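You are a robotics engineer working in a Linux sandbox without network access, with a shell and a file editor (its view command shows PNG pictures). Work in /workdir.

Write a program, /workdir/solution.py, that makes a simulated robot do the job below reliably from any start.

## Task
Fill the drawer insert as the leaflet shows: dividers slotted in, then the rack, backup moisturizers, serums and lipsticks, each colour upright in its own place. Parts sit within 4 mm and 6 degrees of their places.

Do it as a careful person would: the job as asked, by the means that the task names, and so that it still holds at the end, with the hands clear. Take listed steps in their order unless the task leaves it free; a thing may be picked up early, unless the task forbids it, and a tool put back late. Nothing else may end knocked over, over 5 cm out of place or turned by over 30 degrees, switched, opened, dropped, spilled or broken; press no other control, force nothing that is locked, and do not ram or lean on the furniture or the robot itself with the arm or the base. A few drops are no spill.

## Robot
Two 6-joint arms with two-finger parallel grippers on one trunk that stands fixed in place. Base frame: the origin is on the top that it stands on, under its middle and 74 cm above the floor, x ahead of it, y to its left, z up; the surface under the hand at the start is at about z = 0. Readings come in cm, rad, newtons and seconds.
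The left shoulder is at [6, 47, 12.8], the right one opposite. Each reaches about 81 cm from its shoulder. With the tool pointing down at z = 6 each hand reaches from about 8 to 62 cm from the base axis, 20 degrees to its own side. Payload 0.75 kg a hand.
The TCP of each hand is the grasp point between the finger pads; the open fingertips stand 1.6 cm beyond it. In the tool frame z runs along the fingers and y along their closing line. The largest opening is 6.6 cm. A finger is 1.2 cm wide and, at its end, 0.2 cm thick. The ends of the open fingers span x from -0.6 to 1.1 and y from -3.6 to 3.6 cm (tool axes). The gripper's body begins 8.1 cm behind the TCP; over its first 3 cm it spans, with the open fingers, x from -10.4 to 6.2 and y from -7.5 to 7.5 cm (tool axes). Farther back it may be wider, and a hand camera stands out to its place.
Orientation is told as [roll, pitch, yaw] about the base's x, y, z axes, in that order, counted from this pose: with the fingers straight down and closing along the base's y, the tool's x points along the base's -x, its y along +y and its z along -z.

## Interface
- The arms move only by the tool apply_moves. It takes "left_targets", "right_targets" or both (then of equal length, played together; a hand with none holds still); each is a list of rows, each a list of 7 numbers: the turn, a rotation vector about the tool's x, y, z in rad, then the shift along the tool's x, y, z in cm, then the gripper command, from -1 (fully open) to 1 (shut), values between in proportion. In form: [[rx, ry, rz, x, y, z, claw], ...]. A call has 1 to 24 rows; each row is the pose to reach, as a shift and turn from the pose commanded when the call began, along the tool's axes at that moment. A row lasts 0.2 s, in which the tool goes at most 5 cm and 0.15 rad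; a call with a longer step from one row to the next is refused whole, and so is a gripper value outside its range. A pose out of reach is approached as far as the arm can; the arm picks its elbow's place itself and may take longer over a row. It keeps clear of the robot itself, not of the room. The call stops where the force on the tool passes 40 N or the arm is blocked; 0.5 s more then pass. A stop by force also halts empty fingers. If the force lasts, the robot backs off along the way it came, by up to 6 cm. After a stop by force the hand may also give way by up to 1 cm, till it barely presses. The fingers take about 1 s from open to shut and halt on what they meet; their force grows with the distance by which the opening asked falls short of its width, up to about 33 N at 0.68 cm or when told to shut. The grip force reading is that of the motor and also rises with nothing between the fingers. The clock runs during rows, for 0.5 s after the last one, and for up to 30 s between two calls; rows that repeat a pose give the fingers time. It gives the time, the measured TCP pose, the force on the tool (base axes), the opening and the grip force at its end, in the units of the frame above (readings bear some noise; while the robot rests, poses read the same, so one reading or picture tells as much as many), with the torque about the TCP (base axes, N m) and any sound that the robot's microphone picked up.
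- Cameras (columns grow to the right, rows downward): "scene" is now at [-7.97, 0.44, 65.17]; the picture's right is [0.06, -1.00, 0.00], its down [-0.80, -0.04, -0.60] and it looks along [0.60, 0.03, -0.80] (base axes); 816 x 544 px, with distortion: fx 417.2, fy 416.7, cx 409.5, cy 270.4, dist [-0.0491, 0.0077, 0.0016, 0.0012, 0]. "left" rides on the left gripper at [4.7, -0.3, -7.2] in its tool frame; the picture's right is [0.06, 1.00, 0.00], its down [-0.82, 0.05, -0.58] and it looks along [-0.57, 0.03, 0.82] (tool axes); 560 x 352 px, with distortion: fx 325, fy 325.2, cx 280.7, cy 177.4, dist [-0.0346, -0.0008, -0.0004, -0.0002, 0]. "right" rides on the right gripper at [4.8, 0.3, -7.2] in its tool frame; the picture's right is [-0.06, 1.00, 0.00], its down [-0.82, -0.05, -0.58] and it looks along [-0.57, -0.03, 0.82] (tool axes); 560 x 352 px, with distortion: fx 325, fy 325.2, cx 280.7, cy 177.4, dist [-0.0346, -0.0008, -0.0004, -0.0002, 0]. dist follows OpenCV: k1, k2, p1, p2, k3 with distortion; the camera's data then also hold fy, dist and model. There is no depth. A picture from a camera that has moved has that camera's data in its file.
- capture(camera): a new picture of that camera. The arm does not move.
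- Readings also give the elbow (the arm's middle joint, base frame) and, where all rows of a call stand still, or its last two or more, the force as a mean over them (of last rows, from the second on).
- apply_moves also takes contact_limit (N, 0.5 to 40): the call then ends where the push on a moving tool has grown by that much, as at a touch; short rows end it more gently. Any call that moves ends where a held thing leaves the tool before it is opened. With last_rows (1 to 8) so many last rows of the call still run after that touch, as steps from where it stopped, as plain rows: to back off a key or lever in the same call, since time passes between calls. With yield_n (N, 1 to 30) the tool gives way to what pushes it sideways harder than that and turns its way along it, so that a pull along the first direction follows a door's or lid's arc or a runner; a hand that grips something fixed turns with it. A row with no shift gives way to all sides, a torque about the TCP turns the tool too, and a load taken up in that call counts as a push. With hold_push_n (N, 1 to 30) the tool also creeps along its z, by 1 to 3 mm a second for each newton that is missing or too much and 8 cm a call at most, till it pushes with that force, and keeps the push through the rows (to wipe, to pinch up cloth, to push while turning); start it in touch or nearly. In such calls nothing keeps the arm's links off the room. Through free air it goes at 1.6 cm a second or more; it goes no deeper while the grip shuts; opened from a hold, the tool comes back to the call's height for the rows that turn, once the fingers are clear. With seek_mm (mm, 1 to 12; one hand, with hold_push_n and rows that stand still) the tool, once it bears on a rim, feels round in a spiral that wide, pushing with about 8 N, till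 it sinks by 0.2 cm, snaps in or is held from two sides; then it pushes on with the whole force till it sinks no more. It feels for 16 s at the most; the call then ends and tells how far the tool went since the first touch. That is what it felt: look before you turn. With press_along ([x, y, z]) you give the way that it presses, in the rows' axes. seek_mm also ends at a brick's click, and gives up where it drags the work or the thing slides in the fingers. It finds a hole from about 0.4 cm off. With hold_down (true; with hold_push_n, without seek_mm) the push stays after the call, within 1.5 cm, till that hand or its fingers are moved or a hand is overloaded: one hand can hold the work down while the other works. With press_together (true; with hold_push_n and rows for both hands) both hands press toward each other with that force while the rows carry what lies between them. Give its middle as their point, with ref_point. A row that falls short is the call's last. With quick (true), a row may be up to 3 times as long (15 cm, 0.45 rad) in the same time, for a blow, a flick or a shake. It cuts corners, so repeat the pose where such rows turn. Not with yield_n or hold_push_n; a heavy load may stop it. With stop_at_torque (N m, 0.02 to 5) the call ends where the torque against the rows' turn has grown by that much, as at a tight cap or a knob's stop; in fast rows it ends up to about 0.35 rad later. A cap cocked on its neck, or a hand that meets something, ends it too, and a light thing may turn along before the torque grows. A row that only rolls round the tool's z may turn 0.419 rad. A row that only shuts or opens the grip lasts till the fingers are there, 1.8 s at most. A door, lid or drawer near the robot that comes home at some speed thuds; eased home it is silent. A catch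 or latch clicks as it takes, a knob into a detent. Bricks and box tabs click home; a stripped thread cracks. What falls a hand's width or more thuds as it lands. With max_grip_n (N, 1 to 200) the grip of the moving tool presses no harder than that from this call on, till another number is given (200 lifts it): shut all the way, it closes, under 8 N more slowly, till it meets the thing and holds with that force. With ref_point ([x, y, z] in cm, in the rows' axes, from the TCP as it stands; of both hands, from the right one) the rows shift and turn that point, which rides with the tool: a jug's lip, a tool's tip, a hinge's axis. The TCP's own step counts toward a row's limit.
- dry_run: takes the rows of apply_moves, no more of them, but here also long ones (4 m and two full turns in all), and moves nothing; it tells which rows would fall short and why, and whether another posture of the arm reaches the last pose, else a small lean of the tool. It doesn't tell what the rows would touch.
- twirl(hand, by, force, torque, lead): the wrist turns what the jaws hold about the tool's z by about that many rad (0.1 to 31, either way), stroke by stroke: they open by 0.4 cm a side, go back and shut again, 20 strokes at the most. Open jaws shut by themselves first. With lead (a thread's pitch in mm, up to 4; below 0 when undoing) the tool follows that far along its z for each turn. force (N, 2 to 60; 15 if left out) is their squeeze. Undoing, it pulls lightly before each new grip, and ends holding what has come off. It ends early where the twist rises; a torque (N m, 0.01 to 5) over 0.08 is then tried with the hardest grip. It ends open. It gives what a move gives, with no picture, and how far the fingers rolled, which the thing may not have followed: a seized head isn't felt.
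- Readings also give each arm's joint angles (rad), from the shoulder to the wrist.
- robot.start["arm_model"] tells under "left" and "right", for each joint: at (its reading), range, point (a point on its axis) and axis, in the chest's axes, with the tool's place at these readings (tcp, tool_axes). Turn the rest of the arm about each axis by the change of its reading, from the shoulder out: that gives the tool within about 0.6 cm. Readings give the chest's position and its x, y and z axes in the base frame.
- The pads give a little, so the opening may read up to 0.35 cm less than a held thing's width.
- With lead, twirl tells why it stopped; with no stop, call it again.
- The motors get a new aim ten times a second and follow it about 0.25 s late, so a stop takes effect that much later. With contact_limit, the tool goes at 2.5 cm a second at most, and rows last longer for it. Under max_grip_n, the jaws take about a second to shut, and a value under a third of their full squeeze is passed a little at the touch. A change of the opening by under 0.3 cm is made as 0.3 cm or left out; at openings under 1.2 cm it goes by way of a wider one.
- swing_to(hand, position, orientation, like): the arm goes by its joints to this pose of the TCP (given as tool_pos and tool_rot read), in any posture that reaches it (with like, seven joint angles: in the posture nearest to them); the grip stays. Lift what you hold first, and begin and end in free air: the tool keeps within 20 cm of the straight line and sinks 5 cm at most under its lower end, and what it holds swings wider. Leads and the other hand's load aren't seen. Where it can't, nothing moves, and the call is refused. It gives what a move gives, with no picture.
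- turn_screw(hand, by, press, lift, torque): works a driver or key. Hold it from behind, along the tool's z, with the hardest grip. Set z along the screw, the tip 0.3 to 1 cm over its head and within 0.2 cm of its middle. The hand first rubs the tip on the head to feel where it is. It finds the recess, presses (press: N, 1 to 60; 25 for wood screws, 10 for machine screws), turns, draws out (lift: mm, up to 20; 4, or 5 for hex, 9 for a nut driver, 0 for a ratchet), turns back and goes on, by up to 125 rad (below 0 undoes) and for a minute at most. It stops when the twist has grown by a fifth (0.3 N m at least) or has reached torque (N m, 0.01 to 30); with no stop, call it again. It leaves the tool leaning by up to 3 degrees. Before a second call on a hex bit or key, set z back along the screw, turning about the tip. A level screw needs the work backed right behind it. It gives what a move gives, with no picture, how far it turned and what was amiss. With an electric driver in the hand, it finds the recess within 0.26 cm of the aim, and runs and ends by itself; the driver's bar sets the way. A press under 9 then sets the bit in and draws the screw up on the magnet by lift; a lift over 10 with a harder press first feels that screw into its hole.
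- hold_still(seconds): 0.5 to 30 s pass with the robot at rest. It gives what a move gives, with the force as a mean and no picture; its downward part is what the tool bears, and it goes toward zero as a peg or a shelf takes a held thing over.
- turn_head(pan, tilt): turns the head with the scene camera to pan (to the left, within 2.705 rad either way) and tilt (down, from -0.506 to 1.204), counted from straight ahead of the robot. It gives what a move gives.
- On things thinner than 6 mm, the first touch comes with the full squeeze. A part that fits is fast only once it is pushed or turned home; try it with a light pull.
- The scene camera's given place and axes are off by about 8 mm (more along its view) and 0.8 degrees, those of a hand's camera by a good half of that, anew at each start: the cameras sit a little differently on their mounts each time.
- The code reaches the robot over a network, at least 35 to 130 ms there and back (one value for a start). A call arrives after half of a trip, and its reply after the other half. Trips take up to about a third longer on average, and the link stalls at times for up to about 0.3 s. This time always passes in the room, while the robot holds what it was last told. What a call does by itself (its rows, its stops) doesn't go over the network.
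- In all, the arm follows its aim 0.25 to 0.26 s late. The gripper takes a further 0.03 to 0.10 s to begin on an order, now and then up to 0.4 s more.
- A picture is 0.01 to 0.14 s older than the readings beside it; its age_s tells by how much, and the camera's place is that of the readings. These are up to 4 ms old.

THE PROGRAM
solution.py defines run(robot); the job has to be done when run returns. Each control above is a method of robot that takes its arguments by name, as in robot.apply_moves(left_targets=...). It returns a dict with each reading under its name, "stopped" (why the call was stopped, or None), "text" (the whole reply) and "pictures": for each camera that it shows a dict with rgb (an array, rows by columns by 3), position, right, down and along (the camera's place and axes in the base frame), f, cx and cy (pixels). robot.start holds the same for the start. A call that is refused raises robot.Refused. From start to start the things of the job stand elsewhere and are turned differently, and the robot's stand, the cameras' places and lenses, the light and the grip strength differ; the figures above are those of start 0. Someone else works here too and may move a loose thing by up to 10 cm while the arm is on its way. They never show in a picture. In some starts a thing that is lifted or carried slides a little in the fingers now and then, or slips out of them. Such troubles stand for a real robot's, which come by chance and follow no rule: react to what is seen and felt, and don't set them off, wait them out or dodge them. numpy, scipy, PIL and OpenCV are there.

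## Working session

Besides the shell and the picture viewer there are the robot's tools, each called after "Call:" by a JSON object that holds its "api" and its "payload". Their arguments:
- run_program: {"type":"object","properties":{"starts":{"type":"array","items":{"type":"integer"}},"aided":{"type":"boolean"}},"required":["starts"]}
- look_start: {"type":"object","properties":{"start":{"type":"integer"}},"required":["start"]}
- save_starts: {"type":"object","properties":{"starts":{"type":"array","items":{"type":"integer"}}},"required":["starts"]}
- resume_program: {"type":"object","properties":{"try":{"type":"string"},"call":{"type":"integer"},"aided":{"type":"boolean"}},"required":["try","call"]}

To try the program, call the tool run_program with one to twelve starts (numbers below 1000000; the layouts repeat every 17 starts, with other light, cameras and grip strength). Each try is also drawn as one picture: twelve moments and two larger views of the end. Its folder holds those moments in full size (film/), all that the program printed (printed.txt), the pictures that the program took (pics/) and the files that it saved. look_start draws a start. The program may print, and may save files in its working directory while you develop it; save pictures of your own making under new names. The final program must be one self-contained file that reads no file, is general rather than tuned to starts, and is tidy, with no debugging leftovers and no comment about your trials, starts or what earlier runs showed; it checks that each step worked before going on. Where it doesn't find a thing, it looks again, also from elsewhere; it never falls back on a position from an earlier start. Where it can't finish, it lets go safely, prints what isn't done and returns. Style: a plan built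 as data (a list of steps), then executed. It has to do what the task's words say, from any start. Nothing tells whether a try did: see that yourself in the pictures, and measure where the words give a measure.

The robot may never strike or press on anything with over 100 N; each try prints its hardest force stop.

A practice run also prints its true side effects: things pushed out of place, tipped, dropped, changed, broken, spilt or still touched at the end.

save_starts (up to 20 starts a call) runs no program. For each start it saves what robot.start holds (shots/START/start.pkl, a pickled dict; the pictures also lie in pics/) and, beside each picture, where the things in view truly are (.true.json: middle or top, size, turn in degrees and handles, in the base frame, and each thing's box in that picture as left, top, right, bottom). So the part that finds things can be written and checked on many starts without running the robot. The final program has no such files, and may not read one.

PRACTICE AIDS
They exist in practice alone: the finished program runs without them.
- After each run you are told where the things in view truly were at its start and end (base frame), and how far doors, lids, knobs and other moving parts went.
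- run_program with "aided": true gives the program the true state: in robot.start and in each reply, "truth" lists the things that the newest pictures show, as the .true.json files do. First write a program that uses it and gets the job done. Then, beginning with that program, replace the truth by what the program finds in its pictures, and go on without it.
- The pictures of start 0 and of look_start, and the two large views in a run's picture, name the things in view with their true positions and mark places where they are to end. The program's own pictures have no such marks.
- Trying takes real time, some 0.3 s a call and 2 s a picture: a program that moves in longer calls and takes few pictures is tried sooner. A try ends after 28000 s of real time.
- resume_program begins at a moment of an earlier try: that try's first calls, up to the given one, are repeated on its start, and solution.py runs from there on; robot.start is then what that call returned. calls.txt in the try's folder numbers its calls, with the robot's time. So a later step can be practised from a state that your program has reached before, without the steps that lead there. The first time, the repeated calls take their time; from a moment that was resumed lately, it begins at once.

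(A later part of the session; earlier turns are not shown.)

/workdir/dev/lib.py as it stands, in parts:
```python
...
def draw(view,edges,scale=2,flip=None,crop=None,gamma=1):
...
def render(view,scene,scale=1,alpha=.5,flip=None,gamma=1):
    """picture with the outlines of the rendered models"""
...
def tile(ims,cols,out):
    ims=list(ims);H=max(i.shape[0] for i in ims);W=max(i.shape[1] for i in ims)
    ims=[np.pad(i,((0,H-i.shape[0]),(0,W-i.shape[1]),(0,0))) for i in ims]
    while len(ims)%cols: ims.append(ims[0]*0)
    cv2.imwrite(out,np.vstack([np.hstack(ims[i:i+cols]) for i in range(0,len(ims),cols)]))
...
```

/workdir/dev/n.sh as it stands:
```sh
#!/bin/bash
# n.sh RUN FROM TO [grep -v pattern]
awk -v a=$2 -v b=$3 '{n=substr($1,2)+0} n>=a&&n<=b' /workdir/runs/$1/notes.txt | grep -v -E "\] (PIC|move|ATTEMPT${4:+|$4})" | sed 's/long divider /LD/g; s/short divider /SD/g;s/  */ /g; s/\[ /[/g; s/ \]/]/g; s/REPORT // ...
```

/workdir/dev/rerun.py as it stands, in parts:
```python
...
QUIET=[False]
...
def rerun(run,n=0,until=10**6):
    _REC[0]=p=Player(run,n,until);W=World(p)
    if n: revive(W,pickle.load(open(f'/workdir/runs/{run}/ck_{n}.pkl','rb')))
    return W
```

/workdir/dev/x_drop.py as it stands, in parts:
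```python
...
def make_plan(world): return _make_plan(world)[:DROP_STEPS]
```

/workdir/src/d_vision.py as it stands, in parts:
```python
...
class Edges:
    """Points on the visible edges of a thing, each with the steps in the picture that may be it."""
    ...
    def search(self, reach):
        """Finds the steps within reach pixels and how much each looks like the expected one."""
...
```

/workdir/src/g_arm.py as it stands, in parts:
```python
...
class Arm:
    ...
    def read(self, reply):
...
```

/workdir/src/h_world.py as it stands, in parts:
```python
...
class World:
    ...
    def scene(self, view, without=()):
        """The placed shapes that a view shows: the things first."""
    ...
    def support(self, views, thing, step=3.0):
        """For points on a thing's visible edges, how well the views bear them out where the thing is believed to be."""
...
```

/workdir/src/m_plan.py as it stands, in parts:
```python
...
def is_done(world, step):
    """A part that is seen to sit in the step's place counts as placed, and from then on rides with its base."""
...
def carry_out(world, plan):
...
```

View /workdir/v/a.png

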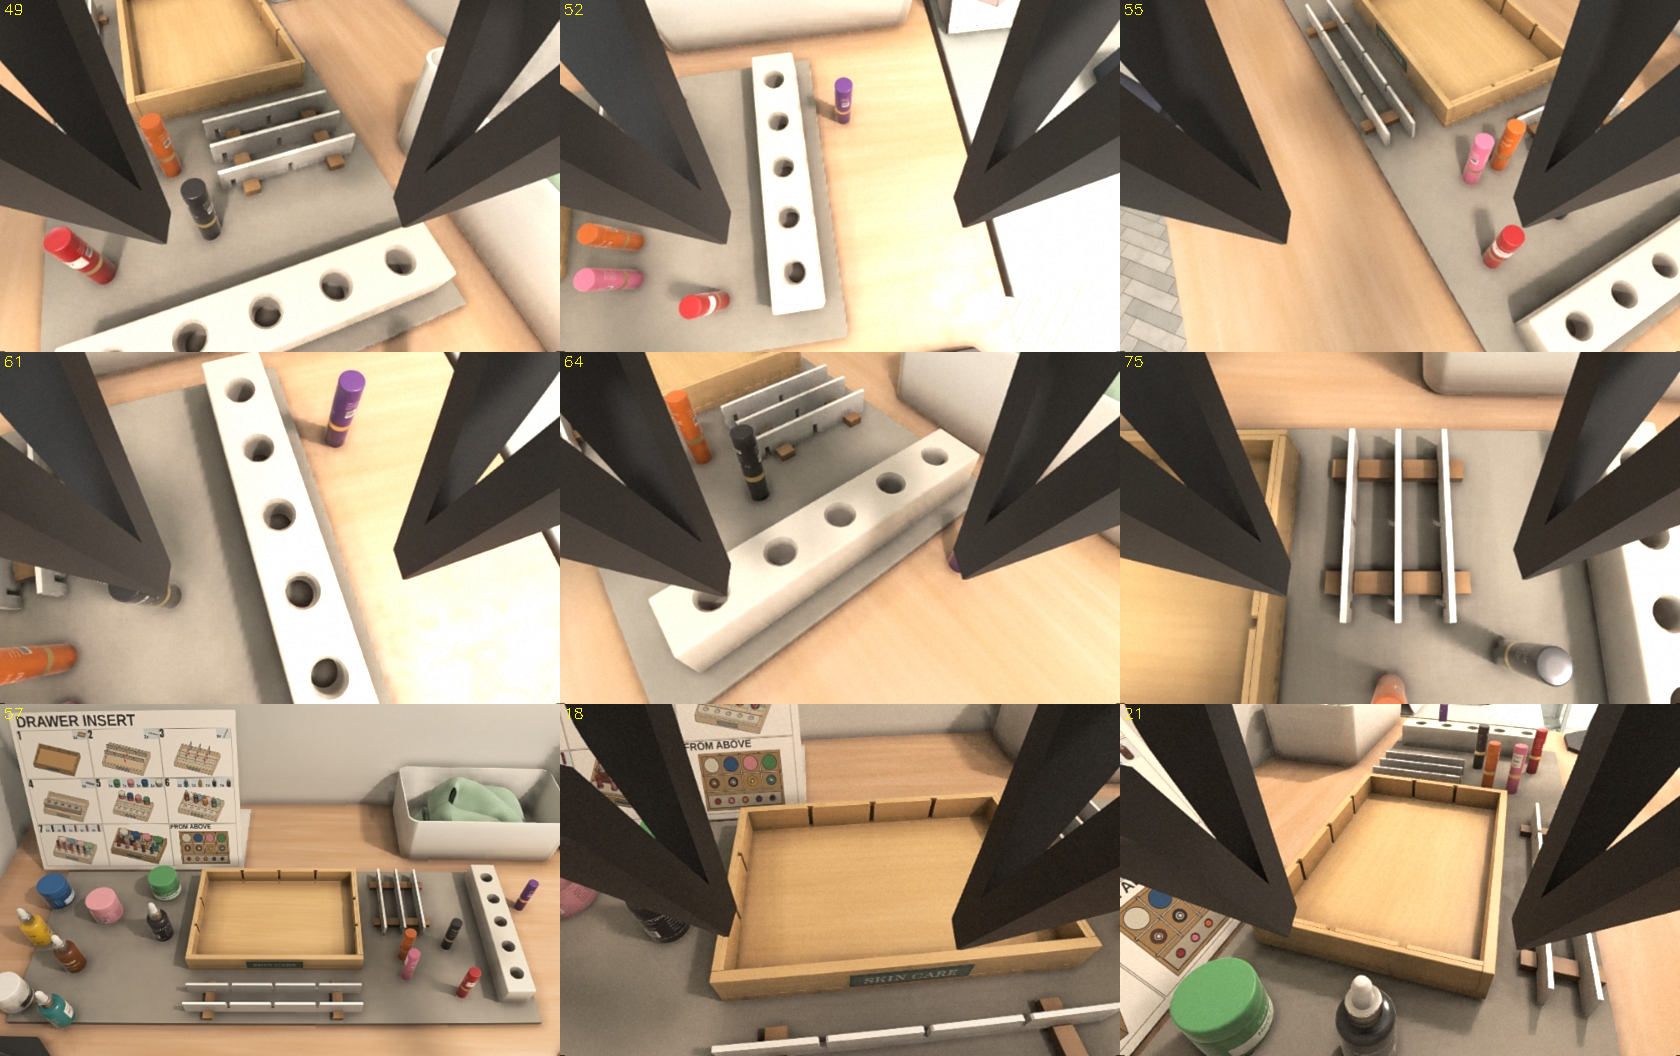

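```bash
cd /workdir && export OMP_NUM_THREADS=1 && cat src/d_vision.py && cat > /tmp/o1.py <<'E'
exec(open('/workdir/dev/rerun.py').read())
W=rerun('022_start2',57,65)
V=[]
_l=World.look
def look(s,*c):
    v=_l(s,*c);V.extend(v);return v
World.look=look
try: search(W,[t for t in W.things.values() if t.doubted or not t.found])
except End as e: print(e)
tile([render(v,W.scene(v),1.4) for v in V[1:3]],2,'/workdir/v/a.png')
E
python3 /tmp/o1.py | grep -v ATTEMPT
```

```text
# ----------------------------------------------------------------------------
# Pictures, and fitting the models' edges to them
# ----------------------------------------------------------------------------


def told_pose(picture):
    return squared(pose(picture['position'], np.array([picture[k] for k in ('right', 'down', 'along')], float).T))


class View:
    """A picture, the frame from which it was taken, and how the arms stood then."""

    def __init__(self, picture, frame, camera=None, postures=None):
        self.frame, self.camera, self.postures = frame, camera, postures
        self.rgb = np.asarray(picture['rgb'], np.float32)
        self.smooth = cv2.GaussianBlur(self.rgb, (0, 0), 0.6)
        self.size = np.array(self.rgb.shape[1::-1])
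        self.focal = np.array([picture['f'], picture.get('fy', picture['f'])], float)
        self.centre = np.array([picture['cx'], picture['cy']], float)
        self.dist = np.array(picture.get('dist', np.zeros(5)), float)

    @property
    def T(self):
        return self.frame.T

    def _bend(self, xy):
        k1, k2, p1, p2, k3 = self.dist
        x, y = xy[..., 0], xy[..., 1]
        r2 = np.minimum(x * x + y * y, 3.0)
        k = 1 + r2 * (k1 + r2 * (k2 + r2 * k3))
        return np.stack([x * k + 2 * p1 * x * y + p2 * (r2 + 2 * x * x),
                         y * k + p1 * (r2 + 2 * y * y) + 2 * p2 * x * y], -1)

    def project(self, points):
        """Pixels and depths of points of the base frame."""
        c = apply(inverse(self.T), points)
        z = c[..., 2]
        return self._bend(c[..., :2] / np.maximum(z, 0.3)[..., None]) * self.focal + self.centre, z

    def rays(self, pixels):
        want = (np.asarray(pixels, float) - self.centre) / self.focal
        xy = want.copy()
        for _ in range(6):
            xy += want - self._bend(xy)
        return unit(np.concatenate([xy, np.ones_like(xy[..., :1])], -1)) @ self.T[:3, :3].T

    def shows(self, pixels, depth, margin=3):
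        return (depth > 1) & np.all((pixels > margin) & (pixels < self.size - 1 - margin), -1)

    def sample(self, pixels, image=None):
        image = self.smooth if image is None else image
        flat = np.asarray(pixels, np.float32).reshape(-1, 2)
        count = len(flat)
        flat = np.concatenate([flat, np.zeros((512 - count % 512, 2), np.float32)]).reshape(-1, 512, 2)
        out = cv2.remap(image, flat, None, cv2.INTER_LINEAR, borderMode=cv2.BORDER_REPLICATE)
        return out.reshape((-1,) + image.shape[2:])[:count].reshape(np.shape(pixels)[:-1] + image.shape[2:])


# Hollow edges, the holes' bevelled rims and edges in glare are less sharply placed than others.
SOFT_TRUST, GLARE = 0.5, 238


class Edges:
    """Points on the visible edges of a thing, each with the steps in the picture that may be it."""

    CHOICES = 4

    def __init__(self, view, thing, scene, step=5.0):
        self.view, self.thing = view, thing
        eye = view.T[:3, 3]
        points, tangents = thing.shape.outline(apply(inverse(thing.T), eye))
        pixels, depth = view.project(apply(thing.T, points))
        along = view.project(apply(thing.T, points + tangents))[0] - pixels
        length = np.linalg.norm(along, axis=1)
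        keep = view.shows(pixels, depth) & (length > 0.25 * np.linalg.norm(tangents, axis=1) * view.focal[0] / np.maximum(depth, 1))
        keep &= np.diff(np.floor(np.cumsum(np.where(keep, np.minimum(length / step, 1), 0))), prepend=0) > 0
        index = np.flatnonzero(keep)
        pixels, across = pixels[index], unit(along[index]) @ [[0, 1.0], [-1.0, 0]]
        to_point = apply(thing.T, points[index]) - eye
        reach = np.linalg.norm(to_point, axis=1)
        rays = np.concatenate([unit(to_point), view.rays(pixels - 1.3 * across), view.rays(pixels + 1.3 * across)])
        t, material, normal, _ = (np.split(x, 3) for x in cast(scene, eye, rays))
        differs = (material[1] != material[2]) | (np.sum(normal[1] * normal[2], 1) < 0.7)
        drop = np.minimum(t[1], 500) - np.minimum(t[2], 500)
        drop = np.sign(drop) * (np.abs(drop) > 1.0 + 0.02 * reach)
        keep = (t[0] > reach - 0.06) & (differs | (drop != 0))
        tone = [TONES[material[k]] + np.outer(SIDE_SHADE * (np.maximum(normal[k][:, 2], 0) - 1), [1, 0, 0]) for k in (1, 2)]
        self.index, self.across = index[keep], across[keep]
        self.points = points[self.index]
        self.sides = np.stack([material[1], material[2]], 1)[keep]
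        self.change = (tone[1] - tone[0] + np.outer(drop * DROP_SHADE, [1, 0, 0]))[keep]
        self.leeway = (TONE_SPREADS[material[1]] ** 2 + TONE_SPREADS[material[2]] ** 2)[keep]
        self.trust = np.where((t[1] + t[2] < 2 * reach)[keep] | np.any(self.sides == MATERIAL['hole'], 1), SOFT_TRUST, 1.0)
        self.leeway[:, 0] += 0.03 * (np.sum((normal[1] - normal[2]) ** 2, 1) + np.abs(drop))[keep]

    def __len__(self):
        return len(self.points)

    def search(self, reach):
        """Finds the steps within reach pixels and how much each looks like the expected one."""
        view = self.view
        pixels = view.project(apply(self.thing.T, self.points))[0]
        s = np.arange(-reach - 3, reach + 3.1, 0.5)
        line = pixels[:, None] + s[:, None] * self.across[:, None]
        along = (self.across @ [[0, 1.0], [-1.0, 0]])[:, None]
        profile = sum(view.sample(line + k * along) for k in (-2, -1, 0, 1, 2)) / 5
        slope = np.linalg.norm(profile[:, 7:-5] - profile[:, 5:-7], axis=2)
        self.trust[profile[:, np.abs(s) <= 3].mean(2).max(1) > GLARE] = SOFT_TRUST
        tone = tones(profile)
        change = tone[:, 12:] - tone[:, :-12]
        change[..., 0] = tone[:, 10:-2, 0] - tone[:, 2:-10, 0]
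        leeway = self.leeway[:, None] + (0.25 * self.change[:, None]) ** 2
        miss = np.sum((change - self.change[:, None]) ** 2 / leeway, 2)
        strength = np.sum((change / TONE_NOISE) ** 2, 2)
        rival = cv2.dilate(slope, np.ones((1, 13), np.uint8))
        crisp = slope - 0.5 * cv2.blur(slope, (13, 1))
        crisp = np.maximum(crisp, 0) ** 2
        weight = (1 + miss / 6) ** -3 * strength / (strength + 9) * crisp / (crisp + 6 + (0.2 * rival) ** 2)
        before, at, after = slope[:, :-2], slope[:, 1:-1], slope[:, 2:]
        peak = (at > before) & (at >= after) & view.shows(line[:, 7:-7], 9.0, 1)
        weight = np.where(peak, weight[:, 1:-1], 0)
        place = s[7:-7] + 0.25 * np.clip((before - after) / np.minimum(before - 2 * at + after, -1e-6), -1, 1)
        best = np.argsort(-weight, 1)[:, :self.CHOICES + reach // 8]
        self.weight = np.take_along_axis(weight, best, 1)
        self.found = np.take_along_axis(place, best, 1) + np.sum(pixels * self.across, 1)[:, None]

    def misses(self):
        """The distances from the points to the steps found."""
        pixels = self.view.project(apply(self.thing.T, self.points))[0]
        return (self.found - np.sum(pixels * self.across, 1)[:, None]) * self.trust[:, None]

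    def slopes(self):
        """How far the points move across their edges with a nudge of the thing, and of the camera."""
        T = self.thing.T
        world = apply(T, self.points)
        pixels = self.view.project(world + np.r_[np.zeros((1, 3)), np.eye(3) * 0.01][:, None])[0]
        level = np.sum(pixels * self.across, 2)
        grad = (level[1:] - level[0]).T / 0.01 * self.trust[:, None]
        return np.c_[grad, np.cross(world - T[:3, 3], grad)], -np.c_[grad, np.cross(world - self.view.T[:3, 3], grad)]

    def support(self, width=1.0):
        """For each point, how well the picture bears it out (0 to 1)."""
        near = np.exp(-0.5 * (self.misses() / width) ** 2)
        return np.max(np.minimum(self.weight * 4, 1) * near, 1)


EDGE_NOISE = 0.9
OUTLIER = 0.02
# Points of one thing err together, so all of them tell no more than this many independent ones.
POINTS_WORTH = 120


class Steps:
    """The steps found near all edge points, as a linear problem in unknowns of unit variance."""

    def __init__(self, miss, weight, worth, J, mean):
        self.miss, self.weight, self.worth, self.J, self.mean = miss, weight, worth, J, mean

    def settle(self, x, width):
        """Robust least squares in which each point leans on the steps near it."""
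        for w in np.r_[np.geomspace(width, 0.8, 7), 0.7, 0.7]:
            r = self.miss - (self.J @ x)[:, None]
            p = self.weight * np.exp(-0.5 * (r / w) ** 2)
            p *= self.worth[:, None] / (p.sum(1, keepdims=True) + OUTLIER)
            noise = max(w, EDGE_NOISE) ** 2
            H = (self.J * p.sum(1)[:, None]).T @ self.J / noise + np.eye(len(x))
            x = x + np.linalg.solve(H, self.J.T @ np.sum(p * r, 1) / noise + self.mean - x)
        return x, H

    def merits(self, tries, width, skip=1):
        r = self.miss[::skip, :, None] - (self.J[::skip] @ tries.T)[:, None]
        p = np.sum(self.weight[::skip, :, None] * np.exp(-0.5 * (r / width) ** 2), 1)
        return 0.5 * skip * self.worth[::skip] @ np.log1p(p / OUTLIER) - 0.5 * np.sum((tries - self.mean) ** 2, 1)

    def solve(self, doubt, share, random):
        """The best of many starts, for points that may be off by doubt pixels."""
        size = len(self.mean)
        starts, width = [np.zeros(size)], float(np.clip(doubt, 1.2, 3.0))
        if doubt <= 1.2:
            return self.settle(starts[0], width)
        tries = random.normal(size=(int(min(1500, 60 * doubt)), size)) * share
        width = max(1.5, 0.3 * doubt)
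        order = np.argsort(-self.merits(tries, width, max(1, len(self.J) // 300)))
        starts += list(tries[order[:int(min(12, 3 + doubt))]])
        results = []
        for _ in range(3):
            results += [self.settle(x, width) for x in starts]
            x, H = results[int(np.argmax(self.merits(np.array([r[0] for r in results]), 0.8)))]
            results, width = [(x, H)], min(width, 2.0)
            loose = np.eye(size) + (H - np.eye(size)) * min(0.1, 0.6 / self.worth.sum())
            starts = x + random.normal(size=(8, size)) @ np.linalg.cholesky(np.linalg.inv(loose)).T
        return x, H


class Fit:
    """Corrects the beliefs so that the edges of things lie on the edges in pictures.

    pairs lists (view, thing) to match; scene(view) gives the placed shapes that may hide them.
    With a seed, the fit begins at a pose drawn from the beliefs and not at the likeliest one."""

    def __init__(self, beliefs, pairs, scene, rounds=3, seed=0, step=5.0):
        frames = list(dict.fromkeys(f for view, thing in pairs for f in (view.frame, thing)))
        used = np.flatnonzero(np.any([f.jacobian() for f in frames], (0, 1)))
        values, vectors = np.linalg.eigh(beliefs.cov[np.ix_(used, used)])
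        values, vectors = values[values > 1e-11], vectors[:, values > 1e-11]
        to_states = beliefs.cov[:, used] @ vectors / np.sqrt(values)
        random = np.random.default_rng(seed)
        self.moved, H = random.normal(size=len(values)) * (seed > 0), np.eye(len(values))
        beliefs.correct(to_states @ self.moved)
        for turn in range(rounds):
            shapes = {view: scene(view) for view in dict(pairs)}
            self.nudges = {f: f.jacobian() @ to_states for f in frames}
            self.edges = [e for e in (Edges(view, thing, shapes[view], step) for view, thing in pairs) if len(e)]
            if not self.edges:
                break
            doubts = [np.sqrt(np.percentile(np.sum(self._slopes(e) ** 2, 1), 80)) * 0.3 ** turn for e in self.edges]
            for e, doubt in zip(self.edges, doubts):
                e.search(int(np.clip(3 * doubt + 3, 4, 70)))
            x, H = self.steps().solve(max(doubts), 0.4 ** turn, random)
            self.moved += x
            beliefs.correct(to_states @ x)
        beliefs.cov -= to_states @ (np.eye(len(H)) - np.linalg.inv(H)) @ to_states.T

    def _slopes(self, edges):
        by_thing, by_camera = edges.slopes()
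        return by_thing @ self.nudges[edges.thing] + by_camera @ self.nudges[edges.view.frame]

    def steps(self):
        most = max(e.weight.shape[1] for e in self.edges)

        def stack(rows):
            return np.concatenate([np.pad(r, ((0, 0), (0, most - r.shape[1]))) for r in rows])

        worth = np.concatenate([np.full(len(e), POINTS_WORTH / (POINTS_WORTH + len(e))) for e in self.edges])
        return Steps(stack(e.misses() for e in self.edges), stack(e.weight for e in self.edges), worth,
                     np.concatenate([self._slopes(e) for e in self.edges]), -self.moved)

    def support(self, thing=None, view=None):
        """How well the pictures bear out the edges (0 to 1), and how many points were looked at."""
        each = [e.support() for e in self.edges if thing in (None, e.thing) and view in (None, e.view)]
        each = np.concatenate(each + [np.zeros(0)])
        return each.sum() / max(len(each), 1), len(each)


[58] SEARCH rack True [ 36.632 -34.411   2.975] tilt 0 sup 0.89 [117.  78.  76.  62.  61.]
[58] SEARCH short holder True [ 43.297 -17.473   2.299] tilt 0 sup 0.71 [84. 38.]
[58] SEARCH short divider 1 True [ 43.556 -17.715   2.224] tilt 9 sup 0.77 [29. 24. 20. 19. 14. 13.]
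[58] SEARCH short divider 3 True [ 43.182 -14.083   2.91 ] tilt 13 sup 0.90 [35. 30. 26. 17. 16. 14. 13.  7.  8.]
[59] DRY right every row is in reach
[62] DRY right every row is in reach
[65] WATCH rack 0.22(294)/0.71(330)/0.92(140) all 0.56 moved 2.017
[65] WATCH rack 0.23(365)/0.71(331)/0.92(141) all 0.53 moved 1.755
end
```

View /workdir/v/a.png

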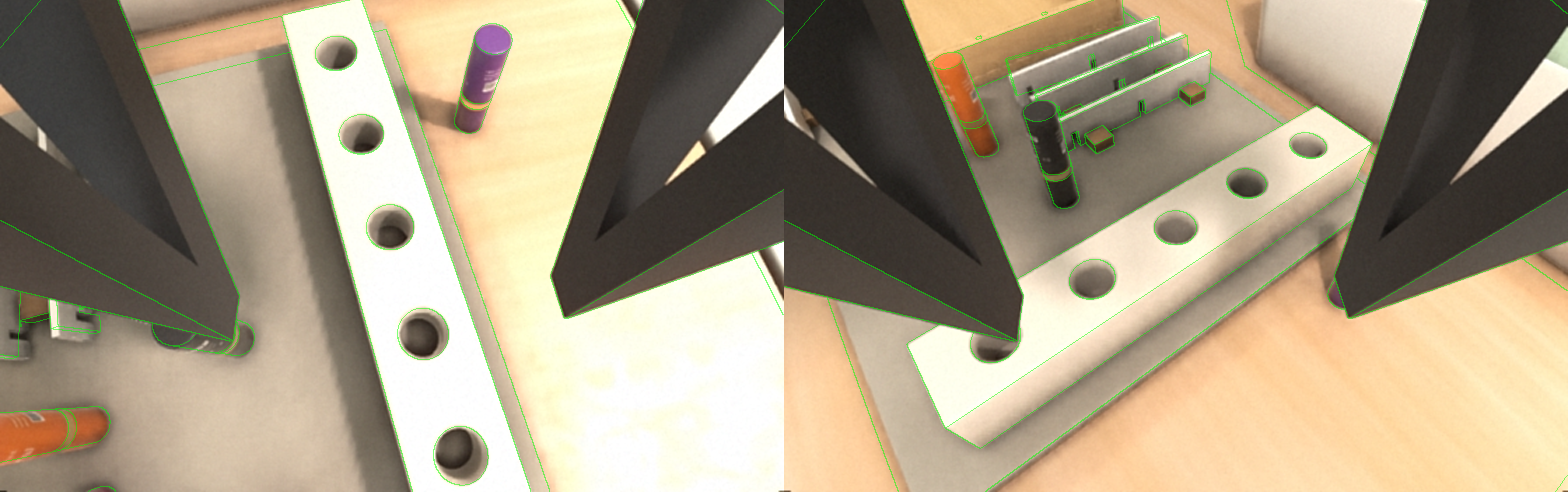

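```bash
cd /workdir && export OMP_NUM_THREADS=1 && sed -n 1,75p src/b_models.py; dev/n.sh 022_start2 171 200 'DRY|SETTLE'|head -50; dev/n.sh 022_start2 393 433 'DRY|SETTLE' | head -50
```

```text
# ----------------------------------------------------------------------------
# What the things look like
# ----------------------------------------------------------------------------


def tones(rgb):
    """Log brightness, yellowness and redness: their differences don't depend on the light."""
    r, g, b = np.moveaxis(np.log(np.asarray(rgb, np.float32) + 12), -1, 0)
    return np.stack([(r + g + b) / 3, (r + g) / 2 - b, r - g], -1)


# The three tones of each material next to the grey mat, and how far they stray.
COLOURS = {
    'unknown': ((0.1, 0.05, 0.03), (0.8, 0.3, 0.25)),
    'table': ((0.35, 0.19, 0.14), (0.18, 0.05, 0.04)),
    'mat': ((0.03, 0.0, 0.0), (0.2, 0.035, 0.025)),
    'wood': ((0.33, 0.31, 0.15), (0.15, 0.05, 0.03)),
    'groove': ((-0.3, 0.4, 0.18), (0.4, 0.12, 0.06)),
    'label': ((-0.25, -0.07, -0.16), (0.2, 0.08, 0.07)),
    'divider': ((0.6, -0.04, -0.02), (0.2, 0.05, 0.03)),
    'holder': ((-0.2, 0.26, 0.15), (0.25, 0.07, 0.05)),
    'rack': ((0.58, -0.01, -0.005), (0.17, 0.04, 0.03)),
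    'hole': ((-0.1, 0.01, 0.0), (0.45, 0.06, 0.04)),
    'robot': ((-0.7, -0.06, -0.03), (0.35, 0.07, 0.04)),
    'stand': ((-0.4, -0.15, -0.07), (0.45, 0.13, 0.07)),
    'gold': ((0.2, 0.3, 0.1), (0.3, 0.2, 0.2)),
    'steel': ((0.2, 0.04, 0.02), (0.3, 0.1, 0.07)),
    'rubber': ((0.7, -0.04, -0.02), (0.18, 0.05, 0.04)),
    'white jar': ((0.68, -0.04, -0.02), (0.2, 0.04, 0.03)),
    'blue jar': ((-0.12, -0.58, -0.41), (0.22, 0.16, 0.13)),
    'pink jar': ((0.42, 0.02, 0.27), (0.2, 0.05, 0.06)),
    'green jar': ((-0.02, 0.06, -0.41), (0.22, 0.07, 0.11)),
    'brown serum': ((-0.25, 0.42, 0.34), (0.22, 0.14, 0.09)),
    'black serum': ((-0.42, -0.03, 0.0), (0.26, 0.045, 0.03)),
    'yellow serum': ((0.1, 0.92, 0.17), (0.22, 0.22, 0.06)),
    'teal serum': ((0.05, -0.3, -0.5), (0.24, 0.13, 0.2)),
    'red lipstick': ((-0.1, 0.37, 0.78), (0.22, 0.12, 0.22)),
    'pink lipstick': ((0.4, -0.01, 0.41), (0.22, 0.07, 0.11)),
    'orange lipstick': ((0.1, 0.75, 0.52), (0.22, 0.2, 0.09)),
    'purple lipstick': ((-0.1, -0.42, 0.31), (0.24, 0.13, 0.1)),
    'black lipstick': ((-0.45, -0.02, 0.0), (0.27, 0.06, 0.04)),
}
MATERIAL = {name: k for k, name in enumerate(COLOURS)}
TONES = np.array([c for c, _ in COLOURS.values()])
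TONE_SPREADS = np.array([s for _, s in COLOURS.values()])
TONE_NOISE = np.array([0.025, 0.03, 0.025])
SIDE_SHADE = 0.3
DROP_SHADE = 0.15


def block(material, x, y, z, x_end=None, y_end=None):
    """A box from its ranges. It tapers where other ranges are given for the end of its z range."""
    ends = [(z[0], x, y), (z[1], x_end or x, y_end or y)]
    ends.sort(key=lambda end: end[0])
    corners = [[[(a, b, level) for b in sorted(ys)] for a in sorted(xs)] for level, xs, ys in ends]
    return np.array(corners, float), MATERIAL[material]


def cone(material, z, radius, end_radius=None, x=0.0, y=0.0):
    """A cylinder or cone along z."""
    return np.array([x, y, z[0], z[1], radius, end_radius or radius], float), MATERIAL[material]


class Shape:
    """A solid made of blocks and cones."""

    GRAIN = 0.12

    def __init__(self, *solids):
        blocks, cones = ([s for s in solids if s[0].ndim == n] for n in (4, 1))
        self.corners = np.array([s[0] for s in blocks]).reshape(-1, 2, 2, 2, 3)
        self.cones = np.array([s[0] for s in cones]).reshape(-1, 6)
        self.block_materials, self.cone_materials = (np.array([s[1] for s in group], int) for group in (blocks, cones))
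        self.planes = np.array([self._faces(c) for c in self.corners]).reshape(-1, 6, 4)
        points = list(self.corners.reshape(-1, 3))
[171] WATCH LD1 .82(281)/.46(189)/.75(99) all .60 moved 2.213
[171] WATCH LD1 .82(281)/.46(189)/.73(100) all .60 moved 2.264
[171] left LD1 off [.02 -.03 .02] [.1 -.2 -.] b-t [-.05 .04 .01] true [36.0, 5.0, 3.2] -90.0 0 insert [39.1, 5.1, 2.8] -90.0
[171] CHECKPOINT SDcpu 199.5
[171] MOVE SD1 11.082 ('right', array([-2.44, . , 2.55]), array([21.279, -5.2 , .83]))
[171] MOVE SD2 10.913 ('right', array([-2.44, . , 2.55]), array([21.279, -5.2 , .83]))
[171] MOVE SD3 10.239 ('right', array([1.721, . , 2.443]), array([21.279, -5.2 , .83]))
[176] WATCH SD3 .37(236)/.45(62) all .58 moved 3.43
[176] WATCH SD3 .29(240)/.50(66) all .57 moved 3.447
[176] hover SD3 b-t [.03 -.08 .04] true [43.0, -14.2, 2.3] .0 0 insert [39.1, 5.1, 2.8] -90.0
[176] TROUBLE not in sight where it was: SD3
[176] CHECKPOINT SDcpu 212.915
[185] WATCH SD3 .64(189)/.66(118) all .66 moved 1.862
[185] WATCH SD3 .57(79)/.67(117) all .66 moved 1.769
[185] SEARCH WAY SD3 [208. 179.3]
[185] MOVE SD1 10.987 ('right', array([-2.44, . , 2.55]), array([21.284, -5.185, .829]))
[185] MOVE SD2 10.94 ('right', array([-2.44, . , 2.55]), array([21.284, -5.185, .829]))
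[185] MOVE SD3 10.163 ('right', array([1.721, . , 2.443]), array([21.284, -5.185, .829]))
[189] WATCH SD3 .28(235)/.52(61) all .58 moved 2.599
[189] WATCH SD3 .28(236)/.49(62) all .58 moved 2.606
[189] hover SD3 b-t [.03 -.07 .05] true [43.0, -14.2, 2.3] .0 0 insert [39.1, 5.1, 2.8] -90.0
[189] TROUBLE not in sight where it was: SD3
[189] CHECKPOINT SDcpu 228.291
[198] WATCH SD3 .50(82)/.63(118) all .65 moved 1.74
[198] WATCH SD3 .43(190)/.66(116) all .63 moved 1.648
[198] SEARCH WAY SD3 [79.4 51.3]
[198] MOVE SD1 10.957 ('right', array([-2.44, . , 2.55]), array([21.286, -5.178, .828]))
[198] MOVE SD2 10.95 ('right', array([-2.44, . , 2.55]), array([21.286, -5.178, .828]))
[198] MOVE SD3 10.168 ('right', array([1.721, . , 2.443]), array([21.286, -5.178, .828]))
[393] WATCH SD3 .60(98)/.74(99)/.55(52) all .68 moved 3.31
[393] WATCH SD3 .60(98)/.72(100)/.56(50) all .68 moved 2.746
[393] left SD3 off [-.02 -.03 .04] [.7 .2 .2] b-t [.09 -.03 .04] true [41.8, 12.2, 3.2] .0 0 insert [39.2, 5.1, 2.8] -90.0
[393] CHECKPOINT SDcpu 588.118
[393] MOVE SD1 11.149 ('right', array([-2.44, . , 2.55]), array([21.211, -5.02 , .747]))
[393] MOVE SD2 11.149 ('right', array([-2.44, . , 2.55]), array([21.211, -5.02 , .747]))
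[397] WATCH SD2 .24(147)/.68(42) all .59 moved 3.172
[397] WATCH SD2 .24(150)/.69(41) all .59 moved 3.247
[397] hover SD2 b-t [.24 .08 .02] true [43.0, -21.2, 2.3] .0 0 insert [39.2, 5.1, 2.8] -90.0
[397] TROUBLE not in sight where it was: SD2
[397] CHECKPOINT SDcpu 598.347
[407] WATCH SD2 .36(186)/.70(117) all .58 moved 3.304
[407] WATCH SD2 .36(184)/.70(115) all .58 moved 3.26
[409] SEARCH SD2 True [43.24 -20.845 2.297] tilt 0 sup .51 [89. 87. 86. 81. 79. 77. 75. -10.]
[416] WATCH SD2 .34(191)/.82(117)/.64(51) all .64 moved 2.538
[416] WATCH SD2 .33(191)/.83(116)/.64(51) all .64 moved 2.524
[416] SEARCH WAY SD2 [149.7 121.5]
[416] MOVE SD1 11.159 ('right', array([-2.44, . , 2.55]), array([21.204, -5.019, .748]))
[416] MOVE SD2 11.221 ('right', array([-2.44, . , 2.55]), array([21.204, -5.019, .748]))
[420] WATCH SD1 .24(143)/.67(49) all .57 moved 2.127
[420] WATCH SD1 .24(142)/.70(53) all .57 moved 2.111
[420] hover SD1 b-t [.26 .1 .02] true [43.0, -17.7, 2.3] .0 0 insert [39.2, 5.1, 2.8] -90.0
[420] TROUBLE not in sight where it was: SD1
[420] CHECKPOINT SDcpu 614.378
[429] WATCH SD1 .46(184)/.61(115) all .58 moved 3.379
[429] WATCH SD1 .47(184)/.64(114) all .59 moved 3.32
[429] SEARCH WAY SD1 [100.5 73.2]
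[429] MOVE SD1 11.177 ('right', array([-2.44, . , 2.55]), array([21.209, -5.017, .747]))
[429] MOVE SD2 11.225 ('right', array([-2.44, . , 2.55]), array([21.209, -5.017, .747]))
[433] WATCH SD1 .23(144)/.70(46) all .58 moved 2.284
[433] WATCH SD1 .23(144)/.69(46) all .58 moved 2.262
[433] hover SD1 b-t [.24 .1 -.] true [43.0, -17.7, 2.3] .0 0 insert [39.2, 5.1, 2.8] -90.0
[433] TROUBLE not in sight where it was: SD1
[433] CHECKPOINT SDcpu 625.541
```

```bash
cd /workdir && export OMP_NUM_THREADS=1 && cat > dev/ov.py <<'E'
"""ov.py RUN CK UNTIL thing calls..: replays from a checkpoint and draws the thing's edge points (green: borne out) in the pictures of these calls"""
exec(open('/workdir/dev/rerun.py').read())
QUIET[0]=True
run_,ck,until,name=sys.argv[1],int(sys.argv[2]),int(sys.argv[3]),sys.argv[4]
W=rerun(run_,ck,until);ims={};want=[int(a) for a in sys.argv[5:]];ids={}
_l=World.look
def look(s,*c):
    v=_l(s,*c)
    for k,x in enumerate(v): x.n=_REC[0].n-len(v)+1+k
    return v
World.look=look
_w=World.weigh
def weigh(s,views,thing,*a):
    r=_w(s,views,thing,*a)
    for v in views:
        if v.n in want:
            e=Edges(v,s.things[name],s.scene(v),4.0);e.search(4);ims[v.n]=draw(v,[e],1.5 if v.camera!='scene' else 1)
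            print(v.n,v.camera,'%.2f'%e.support().mean(),len(e))
    return r
World.weigh=weigh
if os.path.exists('/workdir/v/a.png'): os.remove('/workdir/v/a.png')
plan=make_plan(W)
try:
    if ck<80: search(W,[t for t in W.things.values() if t.doubted or not t.found])
    for step in plan: is_done(W,step)
    carry_out(W,plan)
except End as e: print(e)
tile([ims[n] for n in sorted(ims)],2,'/workdir/v/a.png')
E
python3 dev/ov.py 022_start2 393 417 "short divider 2" 396 403 406 412
```

```text
396 right 0.25 181
short divider: not in sight where it was: short divider 2
412 right 0.36 242
end
```

View /workdir/v/a.png

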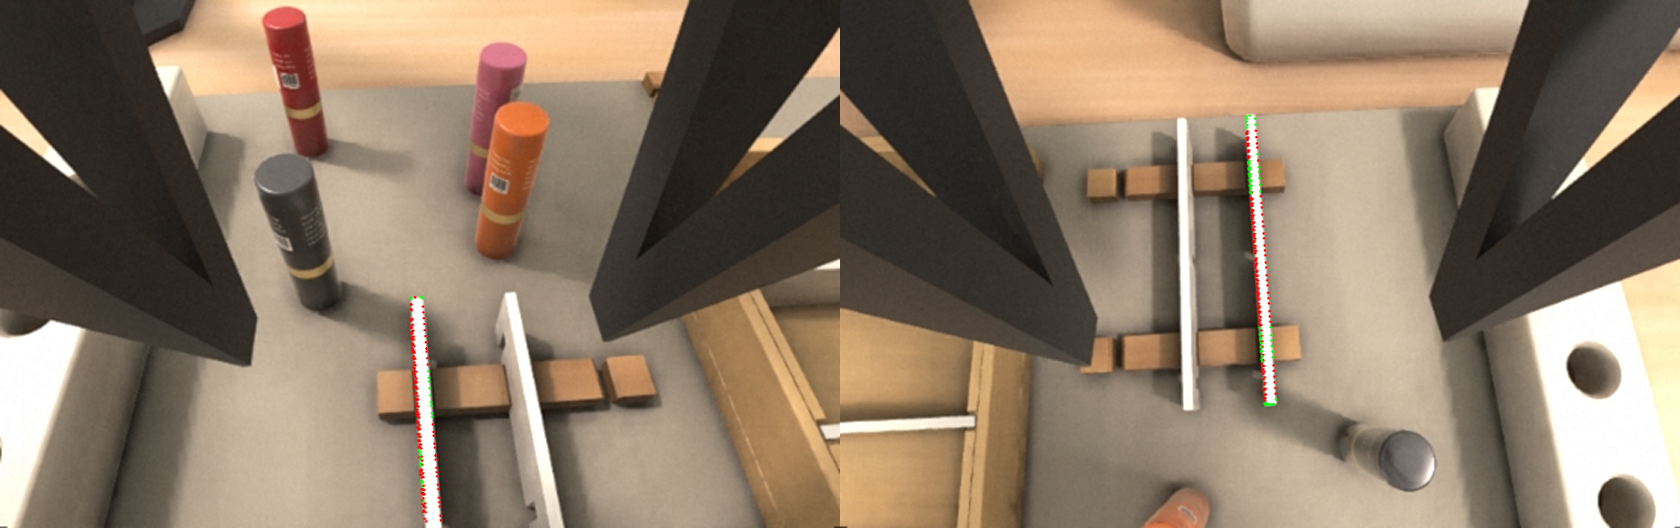

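```bash
cd /workdir && export OMP_NUM_THREADS=1 && sed -i 's|            print(v.n,v.camera,.*|            print(v.n,v.camera,"%.2f"%e.support().mean(),len(e))\n            if os.environ.get("D"): detail(v,e)|' dev/ov.py && sed -i '/^_l=World.look/i def detail(v,e):\n    px=v.project(apply(e.thing.T,e.points))[0];m=e.misses();k=np.argmin(np.abs(m)+9*(e.weight==0),1)\n    for i in range(0,len(e),max(1,len(e)//14)):\n        t=lambda d:tones(v.sample(px[i]+d*e.across[i]))\n        print([list(COLOURS)[x] for x in e.sides[i]],"miss %.1f w %.2f"%(m[i,k[i]],e.weight[i,k[i]]),"want",e.change[i].round(2),"got",np.r_[(t(2)-t(-2))[0],(t(3)-t(-3))[1:]].round(2),"sd",np.sqrt(e.leeway[i]).round(2),v.sample(px[i]+np.array([[-3],[3]])*e.across[i]).round().ravel())' dev/ov.py && D=1 python3 dev/ov.py 022_start2 393 397 "short divider 2" 396
```

```text
396 right 0.25 181
['mat', 'divider'] miss 0.1 w 0.07 want [ 0.72 -0.04 -0.02] got [ 0.79 -0.18 -0.09] sd [0.33 0.06 0.04] [118. 107.  91. 255. 254. 254.]
['divider', 'mat'] miss -0.2 w 0.00 want [-0.72  0.04  0.02] got [-0.84  0.39  0.25] sd [0.33 0.06 0.04] [255. 255. 252. 161. 123.  91.]
['divider', 'mat'] miss 0.1 w 0.07 want [-0.72  0.04  0.02] got [-0.64  0.16  0.1 ] sd [0.33 0.06 0.04] [255. 255. 252. 138. 123. 108.]
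['divider', 'mat'] miss -0.1 w 0.08 want [-0.72  0.04  0.02] got [-0.61  0.15  0.1 ] sd [0.33 0.06 0.04] [254. 254. 251. 145. 130. 115.]
['divider', 'divider'] miss 0.3 w 0.02 want [-0.45  0.    0.  ] got [-0.71  0.17  0.11] sd [0.41 0.07 0.04] [255. 255. 254. 123. 109.  96.]
['divider', 'divider'] miss 0.5 w 0.05 want [-0.45  0.    0.  ] got [-0.6   0.17  0.1 ] sd [0.41 0.07 0.04] [255. 255. 254. 131. 117. 103.]
['divider', 'divider'] miss 0.5 w 0.05 want [-0.45  0.    0.  ] got [-0.52  0.15  0.1 ] sd [0.41 0.07 0.04] [255. 255. 253. 145. 130. 115.]
['mat', 'divider'] miss -0.2 w 0.04 want [ 0.72 -0.04 -0.02] got [ 1.16 -0.19 -0.1 ] sd [0.33 0.06 0.04] [ 79.  70.  59. 254. 254. 254.]
['mat', 'divider'] miss -0.2 w 0.00 want [ 0.72 -0.04 -0.02] got [ 1.72 -0.24 -0.17] sd [0.33 0.06 0.04] [ 36.  29.  23. 255. 255. 254.]
['mat', 'divider'] miss -0.2 w 0.03 want [ 0.72 -0.04 -0.02] got [ 1.51 -0.19 -0.09] sd [0.33 0.06 0.04] [ 47.  42.  34. 255. 255. 249.]
['divider', 'mat'] miss -0.2 w 0.05 want [-0.42  0.04  0.02] got [-0.98  0.18  0.08] sd [0.41 0.06 0.04] [255. 254. 253.  96.  88.  74.]
['divider', 'mat'] miss -0.4 w 0.00 want [-0.42  0.04  0.02] got [-0.68  0.37  0.24] sd [0.41 0.06 0.04] [255. 254. 248. 167. 128.  95.]
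['divider', 'mat'] miss -0.2 w 0.09 want [-0.42  0.04  0.02] got [-0.62  0.14  0.1 ] sd [0.41 0.06 0.04] [255. 254. 248. 141. 127. 112.]
['divider', 'mat'] miss -0.1 w 0.06 want [-0.72  0.04  0.02] got [-0.75  0.15  0.1 ] sd [0.33 0.06 0.04] [255. 254. 252. 123. 110.  98.]
['divider', 'mat'] miss 0.2 w 0.10 want [-0.72  0.04  0.02] got [-0.71  0.16  0.1 ] sd [0.33 0.06 0.04] [255. 255. 253. 130. 117. 103.]
['divider', 'mat'] miss 0.2 w 0.10 want [-0.72  0.04  0.02] got [-0.62  0.15  0.1 ] sd [0.33 0.06 0.04] [255. 255. 251. 142. 127. 113.]
short divider: not in sight where it was: short divider 2
end
```

```bash
cd /workdir && dev/n.sh 022_start2 199 326 'DRY|SETTLE|WATCH|POST' | cut -c1-150 | head -70
```

```text
[202] hover SD3 b-t [.04 -.06 .04] true [43.0, -14.2, 2.3] .0 0 insert [39.1, 5.1, 2.8] -90.0
[206] hover SD3 b-t [.03 -.08 .08] true [43.0, -14.2, 2.3] .0 0 insert [39.1, 5.1, 2.8] -90.0
[207] REACHED [-.085 .14 .143 .001 -.004 -.003]
[208] GRIPPED SD3 .3 [-.073 .069 .014 .001 -.004 .001]
[211] lifted SD3 b-t [.37 -.03 .97] true [42.8, -14.3, 6.7] .0 0 insert [39.1, 5.1, 2.8] -90.0
[218] SLIPS (.0, -.25, .25)
[218] SLIPS (-.5, .5, -.75, .75, -1.0, 1.0)
[218] above SD3 off [-.31 -.07 2.65] [.6 2.6 .3] b-t [-.05 -.02 1.06] true [21.1, -5.2, 3.8] -90.0 1 insert [39.1, 5.1, 2.8] -90.0
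[223] SLIPS (.0, -.25, .25)
[223] SLIPS (-.5, .5, -.75, .75, -1.0, 1.0)
[223] above SD3 off [-.17 .04 1.08] [.5 -2.1 .1] b-t [-.06 -.03 .68] true [21.2, -5.2, 2.6] -90.0 3 insert [39.1, 5.1, 2.8] -90.0
[226] DOWN [.062 .126 .613 .01 -.006 .004] [-7. -14.7 10.7]
[229] SLIPS (.0, -.25, .25)
[229] SLIPS (-.5, .5, -.75, .75, -1.0, 1.0)
[229] down SD3 off [-.32 .05 .8] [.4 . .2] b-t [-.1 -.02 .67] true [21.2, -5.1, 2.3] -90.0 2 insert [39.1, 5.1, 2.8] -90.0
[229] AGAIN
[233] SLIPS (.0, -.25, .25)
[233] SLIPS (-.5, .5, -.75, .75, -1.0, 1.0)
[233] down SD3 off [.16 .25 2.36] [.1 -2. -.] b-t [-.11 -.05 .8] true [21.4, -5.5, 3.7] -90.0 2 insert [39.1, 5.1, 2.8] -90.0
[241] SLIPS (.0, -.25, .25)
[241] SLIPS (-.5, .5, -.75, .75, -1.0, 1.0)
[241] above SD3 off [-.35 -.3 1.91] [.1 -.4 .1] b-t [-.15 -.08 .86] true [20.9, -5.0, 3.2] -90.0 3 insert [39.1, 5.1, 2.8] -90.0
[245] DOWN [.066 .147 .891 .011 -.007 .002] [-7.5 -17.2 19.6]
[248] SLIPS (.0, -.25, .25)
[248] SLIPS (-.5, .5, -.75, .75, -1.0, 1.0)
[248] down SD3 off [-.37 .03 .84] [.7 -.8 .3] b-t [-.12 -.05 .67] true [21.2, -5.0, 2.3] -90.0 1 insert [39.1, 5.1, 2.8] -90.0
[248] AGAIN
[252] SLIPS (.0, -.25, .25)
[252] SLIPS (-.5, .5, -.75, .75, -1.0, 1.0)
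[252] down SD3 off [.35 .04 1.98] [.2 -.6 -.2] b-t [-.2 -.09 .79] true [21.3, -5.7, 3.3] -90.0 2 insert [39.1, 5.1, 2.8] -90.0
[260] SLIPS (.0, -.25, .25)
[260] SLIPS (-.5, .5, -.75, .75, -1.0, 1.0)
[260] above SD3 off [-.08 .05 .94] [-. -1. -.7] b-t [-.12 -.04 .73] true [21.2, -5.3, 2.3] -91.0 2 insert [39.1, 5.1, 2.8] -90.0
[266] DOWN [.163 .184 .698 .01 -.006 .003] [-8.8 -19.5 20.7]
[269] SLIPS (.0, -.25, .25)
[269] SLIPS (-.5, .5, -.75, .75, -1.0, 1.0)
[269] down SD3 off [-.38 .02 .85] [.3 -.3 .2] b-t [-.11 -.15 .64] true [21.2, -4.9, 2.3] -90.0 2 insert [39.1, 5.1, 2.8] -90.0
[269] AGAIN
[273] SLIPS (.0, -.25, .25)
[273] SLIPS (-.5, .5, -.75, .75, -1.0, 1.0)
[273] down SD3 off [.13 .07 1.57] [.3 -1.6 .2] b-t [-.21 -.1 .76] true [21.3, -5.4, 2.9] -90.0 2 insert [39.1, 5.1, 2.8] -90.0
[281] SLIPS (.0, -.25, .25)
[281] SLIPS (-.5, .5, -.75, .75, -1.0, 1.0)
[281] above SD3 off [-.15 .07 1.29] [-.2 .6 .4] b-t [-.19 -.08 .78] true [21.3, -5.2, 2.6] -90.0 3 insert [39.1, 5.1, 2.8] -90.0
[284] DOWN [-.022 .103 .751 .012 -.005 .006] [-1.5 -.8 23.5]
[287] SLIPS (.0, -.25, .25)
[287] SLIPS (-.5, .5, -.75, .75, -1.0, 1.0)
[287] down SD3 off [-.28 .05 .95] [.6 -1.4 .3] b-t [-.1 -.11 .73] true [21.2, -5.0, 2.3] -90.0 2 insert [39.1, 5.1, 2.8] -90.0
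[287] AGAIN
[291] SLIPS (.0, -.25, .25)
[291] SLIPS (-.5, .5, -.75, .75, -1.0, 1.0)
[291] down SD3 off [.22 .21 1.84] [.3 -1.6 .1] b-t [-.06 -.09 .72] true [21.4, -5.5, 3.2] -90.0 2 insert [39.2, 5.1, 2.8] -90.0
[299] SLIPS (.0, -.25, .25)
[299] SLIPS (-.5, .5, -.75, .75, -1.0, 1.0)
[299] above SD3 off [-.12 .06 1.11] [-.2 -1.6 -.2] b-t [-.09 -.14 .8] true [21.3, -5.1, 2.4] -90.0 3 insert [39.2, 5.1, 2.8] -90.0
[305] DOWN [.102 .263 .813 .017 -.007 .] [-1.5 -2.8 24.7]
[308] SLIPS (.0, -.25, .25)
[308] SLIPS (-.5, .5, -.75, .75, -1.0, 1.0)
[308] down SD3 off [-.36 .03 .9] [.6 -.7 .3] b-t [-.12 -.14 .68] true [21.3, -4.9, 2.3] -90.0 2 insert [39.2, 5.1, 2.8] -90.0
[308] AGAIN
[312] SLIPS (.0, -.25, .25)
[312] SLIPS (-.5, .5, -.75, .75, -1.0, 1.0)
[312] down SD3 off [.15 .1 2.] [.2 .1 .2] b-t [-.07 -.13 .78] true [21.3, -5.4, 3.3] -90.0 2 insert [39.2, 5.1, 2.8] -90.0
[318] SLIPS (.0, -.25, .25)
[318] SLIPS (-.5, .5, -.75, .75, -1.0, 1.0)
[318] above SD3 off [-.36 . 1.38] [-.2 -.4 -.1] b-t [-.15 -.11 .76] true [21.3, -4.9, 2.7] -90.0 2 insert [39.2, 5.1, 2.8] -90.0
[319] DOWN [.042 .221 .774 .012 -.006 .] [-1.1 .4 21.5]
[322] SLIPS (.0, -.25, .25)
[322] SLIPS (-.5, .5, -.75, .75, -1.0, 1.0)
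[322] down SD3 off [-.54 .01 .89] [.3 -.5 .] b-t [-.13 -.15 .67] true [21.3, -4.7, 2.3] -90.0 2 insert [39.2, 5.1, 2.8] -90.0
```

```bash
cd /workdir && export OMP_NUM_THREADS=1 && dev/n.sh 022_start2 209 218 'DRY|SETTLE' | cut -c1-150 | head -16; python3 dev/ov.py 022_start2 189 219 "short divider 3" 210 211 216 217
```

```text
[211] WATCH SD3 .39(317)/.48(12) all .58 moved 2.0
[211] WATCH SD3 .45(324)/.45(5) all .60 moved 2.891
[211] lifted SD3 b-t [.37 -.03 .97] true [42.8, -14.3, 6.7] .0 0 insert [39.1, 5.1, 2.8] -90.0
[214] POST now .388 .035
[214] POST [.178 .199 .214 .217 .301 .314 .369]
[218] WATCH SD3 .81(319)/.18(87)/.40(34) all .60 moved 4.489
[218] WATCH SD3 .73(322)/.40(95)/.68(34) all .61 moved 4.696
[218] SLIPS (.0, -.25, .25)
[218] WATCH SD3 .80(321)/.18(88)/.41(33) all .60 moved 1.791
[218] WATCH SD3 .72(316)/.40(92)/.75(34) all .60 moved 3.095
[218] WATCH SD3 .79(321)/.16(90)/.45(33) all .60 moved 3.463
[218] WATCH SD3 .76(322)/.36(92)/.67(32) all .61 moved 3.041
[218] WATCH SD3 .71(315)/.43(90)/.75(33) all .60 moved 2.713
[218] WATCH SD3 .71(314)/.41(89)/.75(34) all .61 moved 4.637
[218] WATCH SD3 .71(315)/.41(90)/.75(34) all .60 moved 3.968
[218] SLIPS (-.5, .5, -.75, .75, -1.0, 1.0)
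210 right 0.46 370
211 scene 0.51 6
216 right 0.81 361
217 left 0.18 113
216 right 0.80 362
217 left 0.16 110
216 right 0.80 365
217 left 0.16 110
end
```

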